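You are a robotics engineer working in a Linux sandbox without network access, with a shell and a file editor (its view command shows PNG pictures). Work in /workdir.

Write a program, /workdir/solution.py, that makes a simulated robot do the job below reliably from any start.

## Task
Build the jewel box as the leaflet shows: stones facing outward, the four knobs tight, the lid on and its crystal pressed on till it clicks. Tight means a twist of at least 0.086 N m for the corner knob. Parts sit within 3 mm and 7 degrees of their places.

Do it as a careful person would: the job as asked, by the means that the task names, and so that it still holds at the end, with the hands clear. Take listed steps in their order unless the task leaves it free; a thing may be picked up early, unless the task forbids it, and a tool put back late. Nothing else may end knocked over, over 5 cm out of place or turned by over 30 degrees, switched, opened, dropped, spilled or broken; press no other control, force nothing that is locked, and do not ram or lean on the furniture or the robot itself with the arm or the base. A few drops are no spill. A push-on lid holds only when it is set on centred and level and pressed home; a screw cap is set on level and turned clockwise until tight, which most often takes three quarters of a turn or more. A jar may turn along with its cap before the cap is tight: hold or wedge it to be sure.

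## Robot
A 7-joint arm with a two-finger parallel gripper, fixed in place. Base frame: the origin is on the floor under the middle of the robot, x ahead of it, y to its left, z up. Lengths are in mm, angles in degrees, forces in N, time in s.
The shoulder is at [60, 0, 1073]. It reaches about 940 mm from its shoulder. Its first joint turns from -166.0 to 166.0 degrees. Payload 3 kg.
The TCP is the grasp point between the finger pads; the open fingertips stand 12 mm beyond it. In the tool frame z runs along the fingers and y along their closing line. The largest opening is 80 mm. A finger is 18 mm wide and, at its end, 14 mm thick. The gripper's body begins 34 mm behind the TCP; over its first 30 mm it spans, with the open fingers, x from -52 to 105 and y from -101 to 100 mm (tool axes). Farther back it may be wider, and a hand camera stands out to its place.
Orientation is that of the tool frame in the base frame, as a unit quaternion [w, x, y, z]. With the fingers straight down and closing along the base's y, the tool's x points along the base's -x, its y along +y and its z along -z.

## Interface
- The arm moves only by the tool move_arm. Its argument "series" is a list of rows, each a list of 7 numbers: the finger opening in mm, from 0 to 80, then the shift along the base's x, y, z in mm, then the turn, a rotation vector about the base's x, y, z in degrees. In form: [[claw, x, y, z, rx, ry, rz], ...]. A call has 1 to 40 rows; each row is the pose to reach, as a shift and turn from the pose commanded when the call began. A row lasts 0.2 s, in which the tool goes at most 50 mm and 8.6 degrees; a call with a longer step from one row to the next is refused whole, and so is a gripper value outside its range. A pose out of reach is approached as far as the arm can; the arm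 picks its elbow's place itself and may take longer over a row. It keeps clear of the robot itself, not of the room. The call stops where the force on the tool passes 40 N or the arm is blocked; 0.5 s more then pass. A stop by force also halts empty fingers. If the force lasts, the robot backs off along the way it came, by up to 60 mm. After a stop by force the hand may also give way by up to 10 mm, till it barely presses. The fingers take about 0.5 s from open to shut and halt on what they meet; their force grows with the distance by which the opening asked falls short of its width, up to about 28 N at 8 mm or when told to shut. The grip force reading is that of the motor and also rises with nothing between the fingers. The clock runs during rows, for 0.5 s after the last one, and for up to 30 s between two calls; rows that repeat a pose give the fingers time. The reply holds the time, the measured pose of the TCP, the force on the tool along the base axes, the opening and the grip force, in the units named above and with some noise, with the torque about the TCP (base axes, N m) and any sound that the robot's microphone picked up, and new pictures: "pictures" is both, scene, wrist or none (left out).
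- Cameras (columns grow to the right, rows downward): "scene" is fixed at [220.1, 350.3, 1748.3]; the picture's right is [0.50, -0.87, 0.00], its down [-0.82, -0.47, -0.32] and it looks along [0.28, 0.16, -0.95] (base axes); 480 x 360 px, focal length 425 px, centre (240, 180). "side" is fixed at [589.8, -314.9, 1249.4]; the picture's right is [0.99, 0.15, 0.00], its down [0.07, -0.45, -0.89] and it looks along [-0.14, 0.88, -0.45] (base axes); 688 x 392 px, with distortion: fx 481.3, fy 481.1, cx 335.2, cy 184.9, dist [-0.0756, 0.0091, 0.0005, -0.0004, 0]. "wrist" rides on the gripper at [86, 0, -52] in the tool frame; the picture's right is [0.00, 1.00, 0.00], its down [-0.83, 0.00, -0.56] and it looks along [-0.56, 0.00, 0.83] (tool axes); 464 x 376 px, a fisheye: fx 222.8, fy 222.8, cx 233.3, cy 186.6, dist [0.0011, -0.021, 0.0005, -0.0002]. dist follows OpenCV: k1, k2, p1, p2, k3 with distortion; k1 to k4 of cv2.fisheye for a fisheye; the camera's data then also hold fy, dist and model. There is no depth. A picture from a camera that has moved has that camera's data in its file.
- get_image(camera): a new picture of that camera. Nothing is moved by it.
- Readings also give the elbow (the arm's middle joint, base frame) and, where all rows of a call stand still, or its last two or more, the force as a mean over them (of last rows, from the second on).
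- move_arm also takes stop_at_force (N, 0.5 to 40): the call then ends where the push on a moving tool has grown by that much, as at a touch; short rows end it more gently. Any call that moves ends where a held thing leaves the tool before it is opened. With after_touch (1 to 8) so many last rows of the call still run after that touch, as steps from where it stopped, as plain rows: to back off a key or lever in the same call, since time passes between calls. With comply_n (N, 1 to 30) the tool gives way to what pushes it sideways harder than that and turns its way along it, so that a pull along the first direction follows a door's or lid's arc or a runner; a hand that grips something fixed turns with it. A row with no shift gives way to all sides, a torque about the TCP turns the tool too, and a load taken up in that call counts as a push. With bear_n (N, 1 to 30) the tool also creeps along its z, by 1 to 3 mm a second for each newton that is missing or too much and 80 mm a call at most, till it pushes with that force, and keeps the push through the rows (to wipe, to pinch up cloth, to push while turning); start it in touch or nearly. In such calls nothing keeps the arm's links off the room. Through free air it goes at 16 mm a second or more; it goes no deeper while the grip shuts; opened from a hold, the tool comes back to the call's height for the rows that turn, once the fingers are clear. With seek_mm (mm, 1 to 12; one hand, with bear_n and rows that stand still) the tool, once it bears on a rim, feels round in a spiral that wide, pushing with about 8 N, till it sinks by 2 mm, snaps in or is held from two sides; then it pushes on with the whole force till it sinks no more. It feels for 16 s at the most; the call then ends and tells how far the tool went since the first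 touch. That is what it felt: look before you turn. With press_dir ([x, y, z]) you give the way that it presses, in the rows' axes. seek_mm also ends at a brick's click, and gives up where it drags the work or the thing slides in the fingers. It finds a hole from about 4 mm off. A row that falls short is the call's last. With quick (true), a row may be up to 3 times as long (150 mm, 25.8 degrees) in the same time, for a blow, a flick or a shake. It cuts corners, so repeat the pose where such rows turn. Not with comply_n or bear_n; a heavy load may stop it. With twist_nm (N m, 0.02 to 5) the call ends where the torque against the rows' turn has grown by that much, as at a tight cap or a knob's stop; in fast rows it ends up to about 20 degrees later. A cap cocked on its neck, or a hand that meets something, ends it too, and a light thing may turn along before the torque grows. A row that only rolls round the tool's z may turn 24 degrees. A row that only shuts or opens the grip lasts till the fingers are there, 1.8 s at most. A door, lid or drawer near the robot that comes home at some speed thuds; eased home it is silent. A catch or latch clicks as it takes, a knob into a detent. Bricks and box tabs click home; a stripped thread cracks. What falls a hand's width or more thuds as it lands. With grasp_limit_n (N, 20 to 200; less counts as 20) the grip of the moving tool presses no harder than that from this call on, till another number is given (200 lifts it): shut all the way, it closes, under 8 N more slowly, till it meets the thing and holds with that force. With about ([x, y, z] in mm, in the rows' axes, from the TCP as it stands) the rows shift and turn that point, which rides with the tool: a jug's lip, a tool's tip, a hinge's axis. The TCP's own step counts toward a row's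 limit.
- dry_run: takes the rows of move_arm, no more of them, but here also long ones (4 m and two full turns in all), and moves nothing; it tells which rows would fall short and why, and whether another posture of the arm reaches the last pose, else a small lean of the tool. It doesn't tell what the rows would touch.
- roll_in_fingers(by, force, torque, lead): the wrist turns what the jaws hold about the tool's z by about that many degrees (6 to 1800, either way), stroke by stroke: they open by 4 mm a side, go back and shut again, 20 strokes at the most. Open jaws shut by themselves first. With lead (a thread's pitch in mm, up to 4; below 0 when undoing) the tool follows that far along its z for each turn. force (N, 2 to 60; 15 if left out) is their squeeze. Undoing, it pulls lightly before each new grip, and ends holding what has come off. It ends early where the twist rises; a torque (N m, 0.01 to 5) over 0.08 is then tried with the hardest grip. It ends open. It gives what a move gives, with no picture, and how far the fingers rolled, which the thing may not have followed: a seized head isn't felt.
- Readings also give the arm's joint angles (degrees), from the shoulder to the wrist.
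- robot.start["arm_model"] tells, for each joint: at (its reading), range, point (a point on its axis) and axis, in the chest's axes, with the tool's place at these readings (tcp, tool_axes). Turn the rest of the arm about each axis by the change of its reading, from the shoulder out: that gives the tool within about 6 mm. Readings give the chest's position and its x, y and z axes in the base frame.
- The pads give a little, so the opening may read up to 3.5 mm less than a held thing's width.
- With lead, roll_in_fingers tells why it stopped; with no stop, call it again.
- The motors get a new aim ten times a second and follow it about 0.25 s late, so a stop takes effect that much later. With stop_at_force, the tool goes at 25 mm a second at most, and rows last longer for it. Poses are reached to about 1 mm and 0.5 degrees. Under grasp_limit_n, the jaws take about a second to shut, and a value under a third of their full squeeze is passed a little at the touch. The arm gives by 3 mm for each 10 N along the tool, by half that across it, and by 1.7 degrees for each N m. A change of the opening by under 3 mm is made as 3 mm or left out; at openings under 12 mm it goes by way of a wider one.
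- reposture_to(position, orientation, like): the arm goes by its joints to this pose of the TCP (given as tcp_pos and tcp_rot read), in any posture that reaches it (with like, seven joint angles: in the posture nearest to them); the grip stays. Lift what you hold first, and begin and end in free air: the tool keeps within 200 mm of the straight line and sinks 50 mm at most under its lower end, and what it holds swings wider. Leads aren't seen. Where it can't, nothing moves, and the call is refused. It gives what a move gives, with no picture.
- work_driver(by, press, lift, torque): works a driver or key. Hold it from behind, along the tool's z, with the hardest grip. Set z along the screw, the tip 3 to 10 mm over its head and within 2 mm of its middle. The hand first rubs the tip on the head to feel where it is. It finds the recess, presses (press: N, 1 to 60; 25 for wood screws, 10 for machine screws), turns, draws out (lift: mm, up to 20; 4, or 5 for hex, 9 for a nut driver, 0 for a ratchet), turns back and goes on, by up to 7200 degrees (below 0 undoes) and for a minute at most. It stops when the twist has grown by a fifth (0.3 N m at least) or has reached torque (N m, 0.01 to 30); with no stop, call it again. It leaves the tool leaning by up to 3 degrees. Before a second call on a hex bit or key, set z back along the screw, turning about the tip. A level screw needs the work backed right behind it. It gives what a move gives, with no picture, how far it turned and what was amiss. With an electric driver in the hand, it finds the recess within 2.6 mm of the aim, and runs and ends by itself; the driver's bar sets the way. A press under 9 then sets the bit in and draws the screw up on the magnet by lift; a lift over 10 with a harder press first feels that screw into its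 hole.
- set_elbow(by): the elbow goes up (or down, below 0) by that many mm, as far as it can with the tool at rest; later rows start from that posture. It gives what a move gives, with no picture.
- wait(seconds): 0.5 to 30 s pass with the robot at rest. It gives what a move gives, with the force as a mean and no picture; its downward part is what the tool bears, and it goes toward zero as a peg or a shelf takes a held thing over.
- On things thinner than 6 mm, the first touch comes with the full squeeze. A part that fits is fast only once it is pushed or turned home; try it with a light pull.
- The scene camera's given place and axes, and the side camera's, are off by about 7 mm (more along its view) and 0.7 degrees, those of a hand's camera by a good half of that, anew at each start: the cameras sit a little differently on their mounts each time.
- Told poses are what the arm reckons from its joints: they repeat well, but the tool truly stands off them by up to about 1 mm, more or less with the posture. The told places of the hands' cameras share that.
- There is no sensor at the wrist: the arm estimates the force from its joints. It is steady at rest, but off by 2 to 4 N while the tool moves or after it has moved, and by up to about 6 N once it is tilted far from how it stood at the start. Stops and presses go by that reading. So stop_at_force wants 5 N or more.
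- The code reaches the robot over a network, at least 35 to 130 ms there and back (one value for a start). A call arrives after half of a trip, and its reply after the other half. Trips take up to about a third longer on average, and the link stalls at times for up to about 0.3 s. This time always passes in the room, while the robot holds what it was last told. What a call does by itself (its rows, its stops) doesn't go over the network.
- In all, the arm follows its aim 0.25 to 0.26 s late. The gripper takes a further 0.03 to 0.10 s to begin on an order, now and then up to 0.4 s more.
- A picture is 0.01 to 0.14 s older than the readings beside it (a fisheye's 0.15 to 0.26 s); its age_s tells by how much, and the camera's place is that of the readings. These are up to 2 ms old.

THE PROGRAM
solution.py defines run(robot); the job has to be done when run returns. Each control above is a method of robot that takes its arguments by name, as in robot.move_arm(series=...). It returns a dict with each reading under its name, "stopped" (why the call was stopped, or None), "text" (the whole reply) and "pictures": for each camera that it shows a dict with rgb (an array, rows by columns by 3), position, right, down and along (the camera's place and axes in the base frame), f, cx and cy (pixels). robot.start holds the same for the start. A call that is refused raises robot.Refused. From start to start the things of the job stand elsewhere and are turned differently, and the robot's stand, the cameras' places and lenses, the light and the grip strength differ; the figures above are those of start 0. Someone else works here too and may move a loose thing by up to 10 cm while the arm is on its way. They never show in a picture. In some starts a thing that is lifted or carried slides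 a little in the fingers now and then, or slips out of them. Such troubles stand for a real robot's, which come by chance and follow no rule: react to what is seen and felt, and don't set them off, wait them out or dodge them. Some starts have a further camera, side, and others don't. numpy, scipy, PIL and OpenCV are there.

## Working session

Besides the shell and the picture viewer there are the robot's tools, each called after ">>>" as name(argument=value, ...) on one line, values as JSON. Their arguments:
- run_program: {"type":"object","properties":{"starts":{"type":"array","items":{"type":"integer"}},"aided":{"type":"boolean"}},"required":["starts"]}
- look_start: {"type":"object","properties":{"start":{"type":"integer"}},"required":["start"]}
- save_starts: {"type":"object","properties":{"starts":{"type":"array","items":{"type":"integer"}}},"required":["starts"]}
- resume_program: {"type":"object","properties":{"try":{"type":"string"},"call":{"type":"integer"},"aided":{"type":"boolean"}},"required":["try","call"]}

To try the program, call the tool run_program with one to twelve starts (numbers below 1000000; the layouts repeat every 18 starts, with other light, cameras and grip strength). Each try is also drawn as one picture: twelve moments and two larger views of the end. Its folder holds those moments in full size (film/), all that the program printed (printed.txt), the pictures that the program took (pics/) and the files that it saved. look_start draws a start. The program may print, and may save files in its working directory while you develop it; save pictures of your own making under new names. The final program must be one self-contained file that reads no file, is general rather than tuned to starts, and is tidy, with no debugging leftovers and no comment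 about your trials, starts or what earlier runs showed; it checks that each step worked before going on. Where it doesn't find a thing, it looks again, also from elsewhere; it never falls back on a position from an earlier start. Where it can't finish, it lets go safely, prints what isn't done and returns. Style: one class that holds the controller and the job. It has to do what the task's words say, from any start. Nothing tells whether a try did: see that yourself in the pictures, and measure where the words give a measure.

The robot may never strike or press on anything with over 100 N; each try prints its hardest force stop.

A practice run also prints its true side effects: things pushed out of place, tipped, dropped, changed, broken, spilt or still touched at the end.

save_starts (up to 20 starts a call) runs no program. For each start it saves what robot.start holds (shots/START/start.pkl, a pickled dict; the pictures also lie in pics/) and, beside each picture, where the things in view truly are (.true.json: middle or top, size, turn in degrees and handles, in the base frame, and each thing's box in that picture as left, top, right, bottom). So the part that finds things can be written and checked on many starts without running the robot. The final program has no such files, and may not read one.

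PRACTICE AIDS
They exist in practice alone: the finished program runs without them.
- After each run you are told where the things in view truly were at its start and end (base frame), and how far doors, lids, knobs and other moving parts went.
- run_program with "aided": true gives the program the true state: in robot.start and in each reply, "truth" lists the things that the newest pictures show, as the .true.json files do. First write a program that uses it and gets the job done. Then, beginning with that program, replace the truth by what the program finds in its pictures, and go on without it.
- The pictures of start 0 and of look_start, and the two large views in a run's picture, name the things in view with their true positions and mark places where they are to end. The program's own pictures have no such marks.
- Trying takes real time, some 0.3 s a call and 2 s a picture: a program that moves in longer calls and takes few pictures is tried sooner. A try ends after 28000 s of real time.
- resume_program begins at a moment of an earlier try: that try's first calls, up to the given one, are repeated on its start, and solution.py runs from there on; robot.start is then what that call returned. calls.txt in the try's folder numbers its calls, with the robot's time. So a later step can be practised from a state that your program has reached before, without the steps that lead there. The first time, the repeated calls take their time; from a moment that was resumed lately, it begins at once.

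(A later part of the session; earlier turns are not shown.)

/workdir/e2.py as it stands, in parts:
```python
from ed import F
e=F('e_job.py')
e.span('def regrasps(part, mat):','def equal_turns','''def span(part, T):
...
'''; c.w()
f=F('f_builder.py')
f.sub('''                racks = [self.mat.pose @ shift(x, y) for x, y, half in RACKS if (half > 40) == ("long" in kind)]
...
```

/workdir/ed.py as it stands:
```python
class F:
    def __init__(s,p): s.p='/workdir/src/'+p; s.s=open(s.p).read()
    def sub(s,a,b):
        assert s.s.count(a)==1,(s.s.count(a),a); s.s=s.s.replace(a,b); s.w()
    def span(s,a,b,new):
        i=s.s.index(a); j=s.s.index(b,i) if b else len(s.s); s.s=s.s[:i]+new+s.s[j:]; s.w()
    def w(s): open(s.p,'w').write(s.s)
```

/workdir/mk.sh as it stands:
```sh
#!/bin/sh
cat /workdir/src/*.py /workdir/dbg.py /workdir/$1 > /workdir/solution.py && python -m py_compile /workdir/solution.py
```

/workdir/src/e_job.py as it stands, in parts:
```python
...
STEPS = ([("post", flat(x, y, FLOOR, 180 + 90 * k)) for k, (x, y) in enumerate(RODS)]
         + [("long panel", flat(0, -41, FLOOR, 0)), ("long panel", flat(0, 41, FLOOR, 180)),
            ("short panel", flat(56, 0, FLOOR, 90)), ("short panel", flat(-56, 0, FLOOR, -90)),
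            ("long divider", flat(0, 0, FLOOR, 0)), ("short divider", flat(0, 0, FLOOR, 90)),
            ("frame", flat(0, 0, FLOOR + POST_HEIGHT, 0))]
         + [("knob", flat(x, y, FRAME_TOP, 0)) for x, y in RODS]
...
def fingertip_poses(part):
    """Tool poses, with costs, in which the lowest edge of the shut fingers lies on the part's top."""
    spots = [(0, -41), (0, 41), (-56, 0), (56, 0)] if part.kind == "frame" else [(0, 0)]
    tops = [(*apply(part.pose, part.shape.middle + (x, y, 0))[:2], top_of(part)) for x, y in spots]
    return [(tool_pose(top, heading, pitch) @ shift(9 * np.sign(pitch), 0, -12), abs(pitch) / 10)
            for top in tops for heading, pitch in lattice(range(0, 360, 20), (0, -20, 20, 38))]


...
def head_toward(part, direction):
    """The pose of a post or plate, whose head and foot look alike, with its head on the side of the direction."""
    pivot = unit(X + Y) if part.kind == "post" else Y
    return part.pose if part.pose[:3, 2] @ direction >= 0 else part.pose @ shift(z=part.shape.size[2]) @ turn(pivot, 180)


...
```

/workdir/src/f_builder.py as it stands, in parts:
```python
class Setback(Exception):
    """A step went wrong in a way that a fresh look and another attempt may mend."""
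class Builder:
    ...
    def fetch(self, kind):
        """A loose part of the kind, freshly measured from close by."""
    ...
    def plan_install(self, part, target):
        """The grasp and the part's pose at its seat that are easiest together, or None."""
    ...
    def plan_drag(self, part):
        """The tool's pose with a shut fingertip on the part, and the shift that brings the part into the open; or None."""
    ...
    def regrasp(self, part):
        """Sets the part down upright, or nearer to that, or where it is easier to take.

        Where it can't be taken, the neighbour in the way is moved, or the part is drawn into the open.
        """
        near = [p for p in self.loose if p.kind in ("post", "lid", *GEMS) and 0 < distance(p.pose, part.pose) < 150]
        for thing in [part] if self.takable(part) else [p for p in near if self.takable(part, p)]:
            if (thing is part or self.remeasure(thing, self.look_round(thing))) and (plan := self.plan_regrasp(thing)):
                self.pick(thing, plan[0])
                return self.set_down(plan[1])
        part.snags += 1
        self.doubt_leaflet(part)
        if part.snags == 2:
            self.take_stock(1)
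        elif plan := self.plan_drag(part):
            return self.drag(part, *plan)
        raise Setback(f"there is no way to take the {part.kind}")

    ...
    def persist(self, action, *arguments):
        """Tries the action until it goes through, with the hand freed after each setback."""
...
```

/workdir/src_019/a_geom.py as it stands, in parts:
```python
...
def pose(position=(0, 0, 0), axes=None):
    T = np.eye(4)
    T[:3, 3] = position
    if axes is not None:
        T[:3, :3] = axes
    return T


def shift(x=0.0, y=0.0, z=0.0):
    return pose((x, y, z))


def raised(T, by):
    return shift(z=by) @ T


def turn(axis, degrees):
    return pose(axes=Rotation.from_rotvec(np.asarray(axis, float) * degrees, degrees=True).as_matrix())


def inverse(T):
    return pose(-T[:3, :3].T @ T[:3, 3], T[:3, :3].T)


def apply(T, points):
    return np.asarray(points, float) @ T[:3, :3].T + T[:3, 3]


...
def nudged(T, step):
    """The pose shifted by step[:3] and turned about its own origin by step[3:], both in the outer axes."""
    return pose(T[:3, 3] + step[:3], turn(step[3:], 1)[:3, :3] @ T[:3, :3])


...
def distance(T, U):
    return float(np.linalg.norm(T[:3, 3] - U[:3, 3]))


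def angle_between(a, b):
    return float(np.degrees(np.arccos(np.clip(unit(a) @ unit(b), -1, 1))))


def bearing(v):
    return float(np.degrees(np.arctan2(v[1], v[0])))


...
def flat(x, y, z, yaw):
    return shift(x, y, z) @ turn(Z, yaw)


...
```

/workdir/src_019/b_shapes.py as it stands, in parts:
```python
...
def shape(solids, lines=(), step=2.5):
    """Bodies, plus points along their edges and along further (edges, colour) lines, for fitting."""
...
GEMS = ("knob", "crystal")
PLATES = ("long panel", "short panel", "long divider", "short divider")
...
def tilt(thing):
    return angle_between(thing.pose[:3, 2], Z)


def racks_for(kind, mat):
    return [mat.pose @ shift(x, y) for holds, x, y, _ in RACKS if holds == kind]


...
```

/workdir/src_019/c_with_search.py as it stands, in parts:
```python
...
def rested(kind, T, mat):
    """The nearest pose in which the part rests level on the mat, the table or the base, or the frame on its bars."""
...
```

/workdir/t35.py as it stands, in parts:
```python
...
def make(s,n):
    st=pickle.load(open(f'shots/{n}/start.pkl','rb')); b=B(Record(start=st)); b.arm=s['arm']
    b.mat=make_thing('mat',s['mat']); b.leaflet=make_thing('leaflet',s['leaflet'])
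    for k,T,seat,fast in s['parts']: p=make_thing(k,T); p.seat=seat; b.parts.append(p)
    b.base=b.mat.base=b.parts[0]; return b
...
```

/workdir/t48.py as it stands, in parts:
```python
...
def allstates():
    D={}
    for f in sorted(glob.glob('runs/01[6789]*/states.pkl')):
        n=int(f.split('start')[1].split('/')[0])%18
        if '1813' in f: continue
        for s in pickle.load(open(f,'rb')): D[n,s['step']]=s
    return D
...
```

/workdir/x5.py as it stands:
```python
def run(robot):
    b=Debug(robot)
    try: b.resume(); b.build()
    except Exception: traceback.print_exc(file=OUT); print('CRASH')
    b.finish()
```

>>> run_program(starts=[0,9,1813,7])

```text
start 0: the program ran to its end; ended at 411 s after 90 calls; force stops 0; side effects: none; picture: runs/021_start0/film.png
truly, at the start (base frame, mm): marble base middle [531.0, 544.0, 791.0], turned -145.0 degrees; corner post middle [613.0, 471.0, 776.0], turned 47.0 degrees; corner post middle [562.0, 353.0, 776.0], turned 106.0 degrees; corner post middle [476.0, 423.0, 776.0], turned -133.0 degrees; corner post middle [742.0, 240.0, 750.0], turned 171.0 degrees; long panel middle [282.0, 572.0, 776.0], turned -44.0 degrees; short panel middle [248.0, 731.0, 776.0], turned -44.0 degrees; long panel middle [345.0, 637.0, 776.0], turned -44.0 degrees; short panel middle [311.0, 796.0, 776.0], turned -44.0 degrees; long divider middle [408.0, 701.0, 770.0], turned -44.0 degrees; short divider middle [186.0, 667.0, 770.0], turned -44.0 degrees; jewel box lid middle [373.0, 446.0, 762.0], turned -64.0 degrees; top frame middle [726.0, 378.0, 763.0], turned -44.0 degrees; corner knob middle [634.0, 318.0, 758.0], turned 12.0 degrees; corner knob middle [677.0, 291.0, 758.0],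 turned -36.0 degrees; corner knob middle [462.0, 290.0, 750.0], turned 106.0 degrees
truly, at the end (base frame, mm): marble base middle [531.0, 544.0, 791.0], turned -145.0 degrees; corner post middle [641.0, 499.0, 758.0], turned -147.0 degrees; corner post middle [562.0, 353.0, 776.0], turned 106.0 degrees; corner post middle [476.0, 423.0, 776.0], turned -133.0 degrees; corner post middle [771.0, 240.0, 750.0], turned 37.0 degrees; long panel middle [282.0, 572.0, 776.0], turned -44.0 degrees; short panel middle [249.0, 731.0, 776.0], turned -44.0 degrees; long panel middle [345.0, 637.0, 776.0], turned -44.0 degrees; short panel middle [311.0, 796.0, 776.0], turned -44.0 degrees; long divider middle [408.0, 701.0, 770.0], turned -44.0 degrees; short divider middle [186.0, 667.0, 770.0], turned -44.0 degrees; jewel box lid middle [382.0, 446.0, 762.0], turned -65.0 degrees; top frame middle [726.0, 378.0, 763.0], turned -44.0 degrees; corner knob middle [634.0, 318.0, 758.0], turned 12.0 degrees; corner knob middle [677.0, 291.0, 758.0], turned -36.0 degrees; corner knob middle [449.0, 316.0, 750.0], turned 106.0 degrees
time 411.2 481

start 9: the program ran to its end; ended at 362 s after 78 calls; force stops 0; side effects: none; picture: runs/021_start9/film.png
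truly, at the start (base frame, mm): marble base middle [511.0, 449.0, 791.0], turned 70.0 degrees; corner post middle [476.0, 287.0, 776.0], turned -150.0 degrees; corner post middle [654.0, 68.0, 750.0], turned 43.0 degrees; corner post middle [302.0, 580.0, 776.0], turned -3.0 degrees; corner post middle [516.0, 211.0, 776.0], turned -167.0 degrees; long panel middle [247.0, 460.0, 776.0], turned -45.0 degrees; short panel middle [216.0, 620.0, 776.0], turned -45.0 degrees; long panel middle [311.0, 524.0, 776.0], turned -45.0 degrees; short panel middle [280.0, 683.0, 776.0], turned -45.0 degrees; long divider middle [375.0, 587.0, 770.0], turned -45.0 degrees; short divider middle [152.0, 556.0, 770.0], turned -45.0 degrees; jewel box lid middle [349.0, 347.0, 762.0], turned -108.0 degrees; top frame middle [686.0, 258.0, 763.0], turned -45.0 degrees; corner knob middle [385.0, 223.0, 749.0], turned -71.0 degrees; corner knob middle [653.0, 167.0, 758.0], turned -35.0 degrees; corner knob middle [544.0, 133.0, 758.0], turned -55.0 degrees
truly, at the end (base frame, mm): marble base middle [511.0, 449.0, 791.0], turned 70.0 degrees; corner post middle [457.0, 320.0, 758.0], turned -151.0 degrees; corner post middle [683.0, 68.0, 750.0], turned 43.0 degrees; corner post middle [302.0, 580.0, 776.0], turned -3.0 degrees; corner post middle [516.0, 211.0, 776.0], turned -167.0 degrees; long panel middle [247.0, 460.0, 776.0], turned -45.0 degrees; short panel middle [216.0, 620.0, 776.0], turned -45.0 degrees; long panel middle [311.0, 524.0, 776.0], turned -45.0 degrees; short panel middle [280.0, 683.0, 776.0], turned -45.0 degrees; long divider middle [375.0, 587.0, 770.0], turned -45.0 degrees; short divider middle [152.0, 556.0, 770.0], turned -45.0 degrees; jewel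 box lid middle [368.0, 347.0, 762.0], turned -109.0 degrees; top frame middle [686.0, 258.0, 763.0], turned -45.0 degrees; corner knob middle [387.0, 219.0, 749.0], turned 106.0 degrees; corner knob middle [653.0, 167.0, 758.0], turned -35.0 degrees; corner knob middle [544.0, 133.0, 758.0], turned -55.0 degrees
time 361.7 408

start 1813: the program ran to its end; ended at 338 s after 85 calls; force stops 0; side effects: none; picture: runs/021_start1813/film.png
truly, at the start (base frame, mm): marble base middle [308.0, 555.0, 791.0], turned -45.0 degrees; corner post middle [153.0, 526.0, 776.0], turned 125.0 degrees; corner post middle [403.0, 608.0, 750.0], turned 89.0 degrees; corner post middle [276.0, 712.0, 768.0], turned -18.0 degrees; corner post middle [278.0, 402.0, 776.0], turned -53.0 degrees; long panel middle [71.0, 552.0, 776.0], turned -45.0 degrees; short panel middle [39.0, 711.0, 776.0], turned -45.0 degrees; long panel middle [134.0, 615.0, 776.0], turned -45.0 degrees; short panel middle [103.0, 774.0, 776.0], turned -45.0 degrees; long divider middle [198.0, 679.0, 770.0], turned -45.0 degrees; short divider middle [-25.0, 647.0, 770.0], turned -45.0 degrees; jewel box lid middle [382.0, 204.0, 762.0], turned 40.0 degrees; top frame middle [511.0, 351.0, 763.0], turned -45.0 degrees; corner knob middle [132.0, 477.0, 758.0], turned -146.0 degrees; corner knob middle [202.0, 617.0, 758.0], turned -91.0 degrees; corner knob middle [286.0, 258.0, 750.0], turned -116.0 degrees
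truly, at the end (base frame, mm): marble base middle [308.0, 555.0, 791.0], turned -45.0 degrees; corner post middle [189.0, 547.0, 758.0], turned 124.0 degrees; corner post middle [403.0, 608.0, 750.0], turned 89.0 degrees; corner post middle [276.0, 712.0, 768.0], turned -18.0 degrees; corner post middle [278.0, 402.0, 776.0], turned -53.0 degrees; long panel middle [71.0, 552.0, 776.0], turned -45.0 degrees; short panel middle [39.0, 711.0, 776.0], turned -45.0 degrees; long panel middle [134.0, 615.0, 776.0], turned -45.0 degrees; short panel middle [103.0, 774.0, 776.0], turned -45.0 degrees; long divider middle [198.0, 679.0, 770.0], turned -45.0 degrees; short divider middle [-25.0, 647.0, 770.0], turned -45.0 degrees; jewel box lid middle [384.0, 204.0, 762.0], turned 40.0 degrees; top frame middle [511.0, 351.0, 763.0], turned -45.0 degrees; corner knob middle [132.0, 477.0, 758.0], turned -146.0 degrees; corner knob middle [197.0, 633.0, 757.0], turned -162.0 degrees; corner knob middle [286.0, 258.0, 750.0], turned -116.0 degrees
time 337.8 364

start 7: the program ran to its end; ended at 402 s after 80 calls; force stops 0; side effects: none; picture: runs/021_start7/film.png
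truly, at the start (base frame, mm): marble base middle [378.0, 626.0, 791.0], turned -45.0 degrees; corner post middle [516.0, 560.0, 776.0], turned -153.0 degrees; corner post middle [603.0, 261.0, 768.0], turned -87.0 degrees; corner post middle [191.0, 644.0, 776.0], turned 125.0 degrees; corner post middle [667.0, 505.0, 750.0], turned 85.0 degrees; long panel middle [141.0, 622.0, 776.0], turned -45.0 degrees; short panel middle [109.0, 781.0, 776.0], turned -45.0 degrees; long panel middle [205.0, 686.0, 776.0], turned -45.0 degrees; short panel middle [173.0, 845.0, 776.0], turned -45.0 degrees; long divider middle [269.0, 750.0, 770.0], turned -45.0 degrees; short divider middle [46.0, 718.0, 770.0], turned -45.0 degrees; jewel box lid middle [99.0, 585.0, 760.0], turned -46.0 degrees; top frame middle [582.0, 422.0, 763.0], turned -45.0 degrees; corner knob middle [507.0, 278.0, 758.0], turned 86.0 degrees; corner knob middle [431.0, 235.0, 750.0], turned -20.0 degrees; corner knob middle [285.0, 674.0, 758.0], turned -156.0 degrees
truly, at the end (base frame, mm): marble base middle [378.0, 626.0, 791.0], turned -45.0 degrees; corner post middle [559.0, 584.0, 754.0], turned 45.0 degrees; corner post middle [603.0, 261.0, 768.0], turned -87.0 degrees; corner post middle [191.0, 643.0, 776.0], turned 125.0 degrees; corner post middle [642.0, 521.0, 750.0], turned 101.0 degrees; long panel middle [141.0, 622.0, 776.0], turned -45.0 degrees; short panel middle [109.0, 781.0, 776.0], turned -45.0 degrees; long panel middle [205.0, 686.0, 776.0], turned -45.0 degrees; short panel middle [173.0, 845.0, 776.0], turned -45.0 degrees; long divider middle [269.0, 750.0, 770.0], turned -45.0 degrees; short divider middle [46.0, 718.0, 770.0], turned -45.0 degrees; jewel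 box lid middle [99.0, 585.0, 760.0], turned -46.0 degrees; top frame middle [582.0, 422.0, 763.0], turned -45.0 degrees; corner knob middle [524.0, 278.0, 757.0], turned 85.0 degrees; corner knob middle [437.0, 220.0, 749.0], turned 94.0 degrees; corner knob middle [285.0, 674.0, 758.0], turned -156.0 degrees
time 401.9 472
```

```bash
cd /workdir && for s in 0 9 1813 7; do echo "-- $s"; grep -h "mount\|DRAG\|WENT\|SETBACK\|!!\| drag " runs/021_start$s/out.txt | cut -c1-170; done
```

```text
-- 0
  49 mount [ 0.2  3.4 -4.8  0.2 -0.5  0.3] base at [531.5 544.5 791.5] tilt 0 parts 18 t 79 
  83 drag -7.00 22 53 
  83 DRAG knob 180.00 lean 20.00 [-15.  26.   0.] 
 137 WENT [-13.3  26.    0.5] 180.00 
 150 drag -7.00 18 56 
 150 DRAG post 90.00 lean 0.00 [30.  0.  0.] 
 195 WENT [29.1 -0.4 -0. ] 90.00 
 206 drag -7.00 16 56 
 206 DRAG crystal 0.00 lean 20.00 [30.  0.  0.] 
 246 WENT [20.2 10.1  0.9] 90.00 
 260 drag -7.00 16 53 
 260 DRAG post 0.00 lean 0.00 [26. 15.  0.] 
 305 WENT [ 27.7  27.7 -18. ] 90.00 
 318 drag -7.00 13 54 
 318 DRAG lid 0.00 lean 20.00 [30.  0.  0.] 
 358 WENT [ 9.1 -0.1  0. ] 0.00 
 371 drag -4.00 17 16 
 371 DRAG knob 0.00 lean 0.00 [30. 52.  0.] 
 411 WENT [14.7 23.2 -0.1] 150.00 
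-- 9
  48 mount [ 2.8  3.2  0.2 -0.   0.   0.1] base at [511.2 449.1 790.5] tilt 0 parts 18 t 76 
  81 drag -5.44 20 43 
  81 DRAG knob 90.00 lean 20.00 [ 15. -26.   0.] 
 128 WENT [ 1.6 -3.9 -0.6] 90.00 
 141 drag -7.00 20 60 
 141 DRAG post 90.00 lean 0.00 [30.  0.  0.] 
 190 WENT [29.1  0.7  0. ] 90.00 
 203 drag inf 9 0 
 218 drag -7.00 18 55 
 218 DRAG lid 0.00 lean 0.00 [30.  0.  0.] 
 259 WENT [27.8 -2.6 -0. ] 0.00 
 269 drag -7.00 12 58 
 269 DRAG post 0.00 lean 38.00 [-15.  26.   0.] 
 311 WENT [-18.8  32.2 -16.7] 90.63 
 326 drag -7.00 11 28 
 326 DRAG knob 0.00 lean 0.00 [30.  0.  0.] 
 362 WENT [17.8 -9.1 -1.3] 90.00 
-- 1813
  58 mount [-1.3  4.9  4.3 -0.3 -0.3  0. ] base at [308.1 555.  790.9] tilt 0 parts 18 t 85 
  92 drag inf 0 4 
 103 drag 0.00 3 16 
 103 DRAG knob 90.00 lean 0.00 [ 26. -15.   0.] 
 131 WENT [ 68.9 -69.8  -0. ] 90.00 
 143 drag -5.86 6 54 
 143 DRAG lid 0.00 lean 38.00 [30.  0.  0.] 
 181 WENT [ 2.3  0.  -0. ] 0.00 
 194 drag -7.00 20 58 
 194 DRAG post 0.00 lean 0.00 [30.  0.  0.] 
 243 WENT [ 35.8  21.2 -18. ] 90.00 
 258 drag 0.71 3 14 
 258 DRAG knob 0.00 lean 20.00 [-15.  26.   0.] 
 289 WENT [-4.3 16.  -1.2] 90.00 
 305 drag -7.00 9 30 
 305 DRAG crystal 0.00 lean 0.00 [ -0. -30.   0.] 
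 338 WENT [ -6.8 -19.3  -0.6] 90.00 
-- 7
  56 mount [-4.8  2.1 -0.7  0.2  0.1 -0.2] base at [378.  626.1 790.7] tilt 0 parts 18 t 83 
  89 drag -6.44 20 54 
  89 DRAG knob 118.00 lean 38.00 [ 15. -26.   0.] 
 140 WENT [  5.2 -15.3  -1. ] 90.00 
 153 drag -5.75 17 39 
 153 DRAG post 90.00 lean 0.00 [-26.  15.   0.] 
 202 WENT [-24.8  15.2   0. ] 90.00 
 216 drag inf 0 47 
 230 drag -7.00 18 55 
 230 DRAG post 0.00 lean 0.00 [30.  0.  0.] 
 278 WENT [ 42.6  23.9 -21.4] 95.95 
 290 drag -7.00 20 59 
 290 DRAG knob 0.00 lean 38.00 [30.  0.  0.] 
 342 WENT [17.2 -0.3 -1. ] 90.00 
 353 drag -7.00 16 57 
 353 DRAG crystal 0.00 lean 0.00 [30.  0.  0.] 
 402 WENT [29.6  0.9  0.5] 0.00 
```

```bash
cd /workdir && grep -B3 -A8 "no way to take the short" runs/019_start1800/out.txt | cut -c1-150; for f in runs/01[789]*/out.txt; do awk -v f=$f '/ == /{s=$0} / plan /{ if ($3=="inf" || $3>8) {split(s,a,"== "); split(a[2],b," t "); printf "%s %s %s; ", substr(f,6,13), b[1], $3; n++}} END{if(n) print ""}' $f; done | cut -c1-400
```

```text
 429 seen short panel True 0.84 moved 3 at [312. 795. 775.] tilt 0 
 429 plan inf 
 429 regrasp inf 0.00 None 0 
 429 SETBACK there is no way to take the short panel [301.5 759.6 861.5] [  64.4   66.3   17.3   45.9  -16.8   69.6 -169.7] 9.6, -169.7] | elbow: [176
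 436 == short panel:6 t 536 
 445 seen short panel True 0.84 moved 0 at [249.  730.7 775. ] tilt 0 
 445 plan 2.28 
 450 pre 0.58 1.00 [ 1.1 -0.9 -0.5] 
 454 shut 4.00 4 0.32 
 463 grip 20.00 0.74 0.80 
 463 base 0.71 0.62 0.49 [ 0.2 -0.2  0. ] 
 470 lower 0.33 [ 0.3 -0.3 -0.1] [-0.4  0.   1.9] 
017_start13/o knob:12 inf; 017_start13/o knob:13 inf; 
017_start16/o knob:11 inf; 
017_start7/ou long panel:5 10.50; 
017_start8/ou long panel:5 inf; 017_start8/ou long panel:5 inf; 017_start8/ou long panel:5 inf; 017_start8/ou long panel:5 inf; 017_start8/ou long panel:5 inf; 017_start8/ou long panel:5 inf; 
018_start12/o knob:11 inf; 
018_start2/ou crystal:16 inf; 
018_start4/ou knob:11 inf; 018_start4/ou knob:12 inf; 
018_start6/ou knob:11 inf; 
018_start7/ou short panel:6 inf; 018_start7/ou short panel:7 inf; 018_start7/ou knob:11 inf; 
018_start9/ou knob:11 inf; 
019_start1800 short panel:6 inf; 019_start1800 short panel:7 17.68; 019_start1800 knob:11 inf; 
019_start1801 crystal:16 inf; 
019_start1803 knob:13 inf; 
019_start1808 knob:11 10.16; 019_start1808 lid:15 inf; 019_start1808 lid:15 inf; 019_start1808 lid:15 inf; 019_start1808 lid:15 inf; 019_start1808 lid:15 inf; 019_start1808 lid:15 inf; 
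019_start1811 lid:15 11.26; 019_start1811 lid:15 11.30; 
```

```bash
cd /workdir && python - <<'E'
from ed import F
f=F('f_builder.py')
f.sub('''        elif plan := self.plan_drag(part):''','''        elif (part.kind not in PLATES or tilt(part) > 45) and (plan := self.plan_drag(part)):''')
e=F('e_job.py')
e.sub("0, -12), abs(pitch) / 10)","0, -12), abs(pitch) / 3)")
E
cat > t49.py <<'E'
from t48 import *
class Sim(B):
    def look_round(s,*a): return []
    def remeasure(s,*a): return True
    def take_stock(s,*a): pass
    def pick(s,part,T): s.p,s.T=part,T; s.out.append('%s:R%.0f'%(part.kind[:2],s.w[1]))
    def drag(s,part,T,step): part.pose=step@part.pose; s.out.append(part.kind[:2]+':D')
    def set_down(b,U):
        p=b.p; P=U@inverse(b.T)@p.pose
        if p.kind in GEMS:
            lean=angle_between(P[:3,2],Z); c=apply(P,p.shape.middle); rest=min((0,90,118,180),key=lambda r:abs(r-lean)) if lean>35 else 0
            P=flat(*c,bearing(P[:3,2]))@turn(Y,rest)@shift(*-p.shape.middle); P=raised(P,b.mat.pose[2,3]-apply(P,p.shape.points)[:,2].min())
        else: P=rested(p.kind,P,b.mat)
        p.pose=P
        if p.kind=='post' and tilt(p)>160: p.pose=head_toward(p,Z)
    def free_hand(s): pass
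    def step(self,kind,seat):
        for _ in range(6):
            part = self.fetch(kind)
            plan = self.plan_install(part, self.base.pose @ seat) if tilt(part) < 20 else None
            if plan: break
            self.regrasp(part)
        else: raise Setback('no stand')
        if self.w[1]>12: self.out.append('%s:I%.0f'%(kind,self.w[1]))
        part.seat=seat@plan[1]; part.pose=self.base.pose@part.seat
import io,contextlib
D=allstates()
for n in map(int,sys.argv[2].split(',')):
    rng=np.random.default_rng(n+100*int(sys.argv[1])); b=make(D[n,0],n); b.__class__=Sim; b.out=[]; b.robot=Record(Refused=KeyError); t=time.time()
    dz=rng.normal(0,.5)
    b.mat.pose=nudged(b.mat.pose,np.r_[rng.normal(0,1.5,2),dz,0,0,0]); b.leaflet.pose=nudged(b.leaflet.pose,np.r_[rng.normal(0,3,2),dz,0,0,rng.normal(0,1)])
    for p in b.parts:
        if p.kind in PLATES: p.pose=min(racks_for(p.kind,b.mat),key=lambda T:distance(T,p.pose))@turn(Z,180*rng.integers(2)*0+180*(p.pose[:3,0]@b.mat.pose[:3,0]<0))
        else: p.pose=nudged(p.pose,np.r_[rng.normal(0,.8,2),dz+rng.normal(0,.3),0,0,rng.normal(0,1)])
        if p.kind=='post' and tilt(p)<20: p.pose=p.pose@turn(Z,90*rng.integers(4))
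    buf=io.StringIO()
    with contextlib.redirect_stdout(buf):
        try:
            b.persist(b.make_room); b.out.append('|')
            for kind,seat in STEPS: b.persist(b.step,kind,seat)
            r='ok'
        except Setback: r='FAIL '+kind
    print(n,r,len(b.parts),' '.join(b.out),'setbacks',buf.getvalue().count('Setback'),'%.0fs'%(time.time()-t),flush=True)
E
timeout 570 python t49.py 1 0,1,2,3,4,5,6,7,8 > a.txt 2>&1 & timeout 570 python t49.py 1 9,10,11,12,13,14,15,16,17; wait; cat a.txt
```

```text
9 ok 18 po:R39 | po:R34 po:R4 po:R4 kn:R6 kn:R29 kn:R14 cr:R44 cr:R13 setbacks 0 25s
10 ok 18 | po:R0 kn:R31 kn:R13 kn:R13 setbacks 0 11s
11 ok 18 | kn:R11 kn:R27 kn:R27 kn:R16 kn:R4 setbacks 0 21s
12 ok 18 | kn:R6 kn:R6 setbacks 0 10s
13 ok 18 | po:R36 po:R12 kn:R31 kn:R30 kn:R17 kn:R15 setbacks 0 15s
14 ok 18 | po:R32 po:R6 kn:R26 kn:R20 setbacks 0 8s
15 ok 18 | kn:R5 kn:R6 kn:R31 kn:R18 cr:R3 setbacks 0 18s
16 ok 18 | kn:R6 kn:R20 kn:R10 setbacks 0 12s
17 ok 18 | kn:R10 kn:R27 kn:R17 kn:R4 setbacks 0 13s
0 ok 18 | po:R3 short panel:I18 kn:R5 kn:R14 kn:R3 kn:R14 setbacks 1 32s
1 ok 18 | kn:R28 kn:R15 kn:R5 cr:R6 setbacks 0 17s
2 ok 18 | kn:R29 kn:R14 kn:R33 kn:R32 kn:R16 kn:R15 cr:R8 setbacks 0 25s
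3 ok 18 | kn:R36 kn:R18 kn:R4 cr:R28 cr:R15 setbacks 0 21s
4 ok 18 | kn:R10 kn:R5 kn:R32 kn:R26 kn:R19 kn:R14 setbacks 0 19s
5 ok 18 | po:R35 po:R5 kn:R16 kn:R6 setbacks 0 11s
6 ok 18 | kn:R8 kn:R26 kn:R16 setbacks 0 12s
7 ok 18 | po:R32 po:R6 po:R0 sh:R12 kn:R7 kn:R3 kn:R13 setbacks 1 24s
8 ok 18 | kn:R33 kn:R32 kn:R17 kn:R13 kn:R6 cr:R33 cr:R26 cr:R14 setbacks 0 30s
```

```bash
cd /workdir && A=0,1,2,3,4,5,6,7,8,9,10,11,12,13,14,15,16,17; (timeout 570 python t49.py 2 $A; timeout 250 python t49.py 4 0,7,9,13,15,5,8) > a.txt 2>&1 & (timeout 570 python t49.py 3 $A; timeout 250 python t49.py 5 0,7,9,13,15,5,8) > b.txt 2>&1; wait; sort -n a.txt b.txt | cut -c1-150 | awk '/FAIL|:D|setbacks [1-9]|R4[0-9]/'
```

```text
0 ok 18 | po:R2 short panel:I18 kn:R6 kn:R15 kn:R3 kn:R17 setbacks 1 30s
0 ok 18 | po:R3 short panel:I18 kn:R5 kn:R14 kn:R3 kn:R17 setbacks 1 29s
0 ok 18 | po:R3 short panel:I18 kn:R5 kn:R14 kn:R3 kn:R17 setbacks 1 30s
0 ok 18 | po:R3 short panel:I18 kn:R5 kn:R14 kn:R3 kn:R18 setbacks 1 25s
7 ok 18 | po:R31 po:R6 po:R0 sh:R13 kn:R6 kn:R3 kn:R16 setbacks 1 25s
7 ok 18 | po:R32 po:R6 po:R0 sh:R12 kn:R6 kn:R3 kn:R13 setbacks 1 26s
7 ok 18 | po:R32 po:R6 po:R1 sh:R12 kn:R5 kn:R3 kn:R16 setbacks 1 27s
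7 ok 18 | po:R32 po:R7 po:R0 sh:R12 kn:R5 kn:R3 kn:R13 setbacks 1 26s
9 ok 18 po:R36 | po:R4 po:R4 kn:R6 kn:R28 kn:R13 cr:R51 cr:R16 setbacks 1 27s
9 ok 18 po:R37 | po:R34 po:R4 po:R4 kn:R6 kn:R27 kn:R13 cr:R46 cr:R15 setbacks 2 28s
9 ok 18 po:R48 | po:R34 po:R4 po:R3 kn:R29 kn:R13 cr:R47 cr:R27 cr:R11 setbacks 0 22s
9 ok 18 | po:R6 po:R4 kn:R5 kn:R29 kn:R15 cr:R48 cr:R15 setbacks 1 27s
```

```bash
cd /workdir && sh mk.sh x5.py
```

```text
(no output)
```

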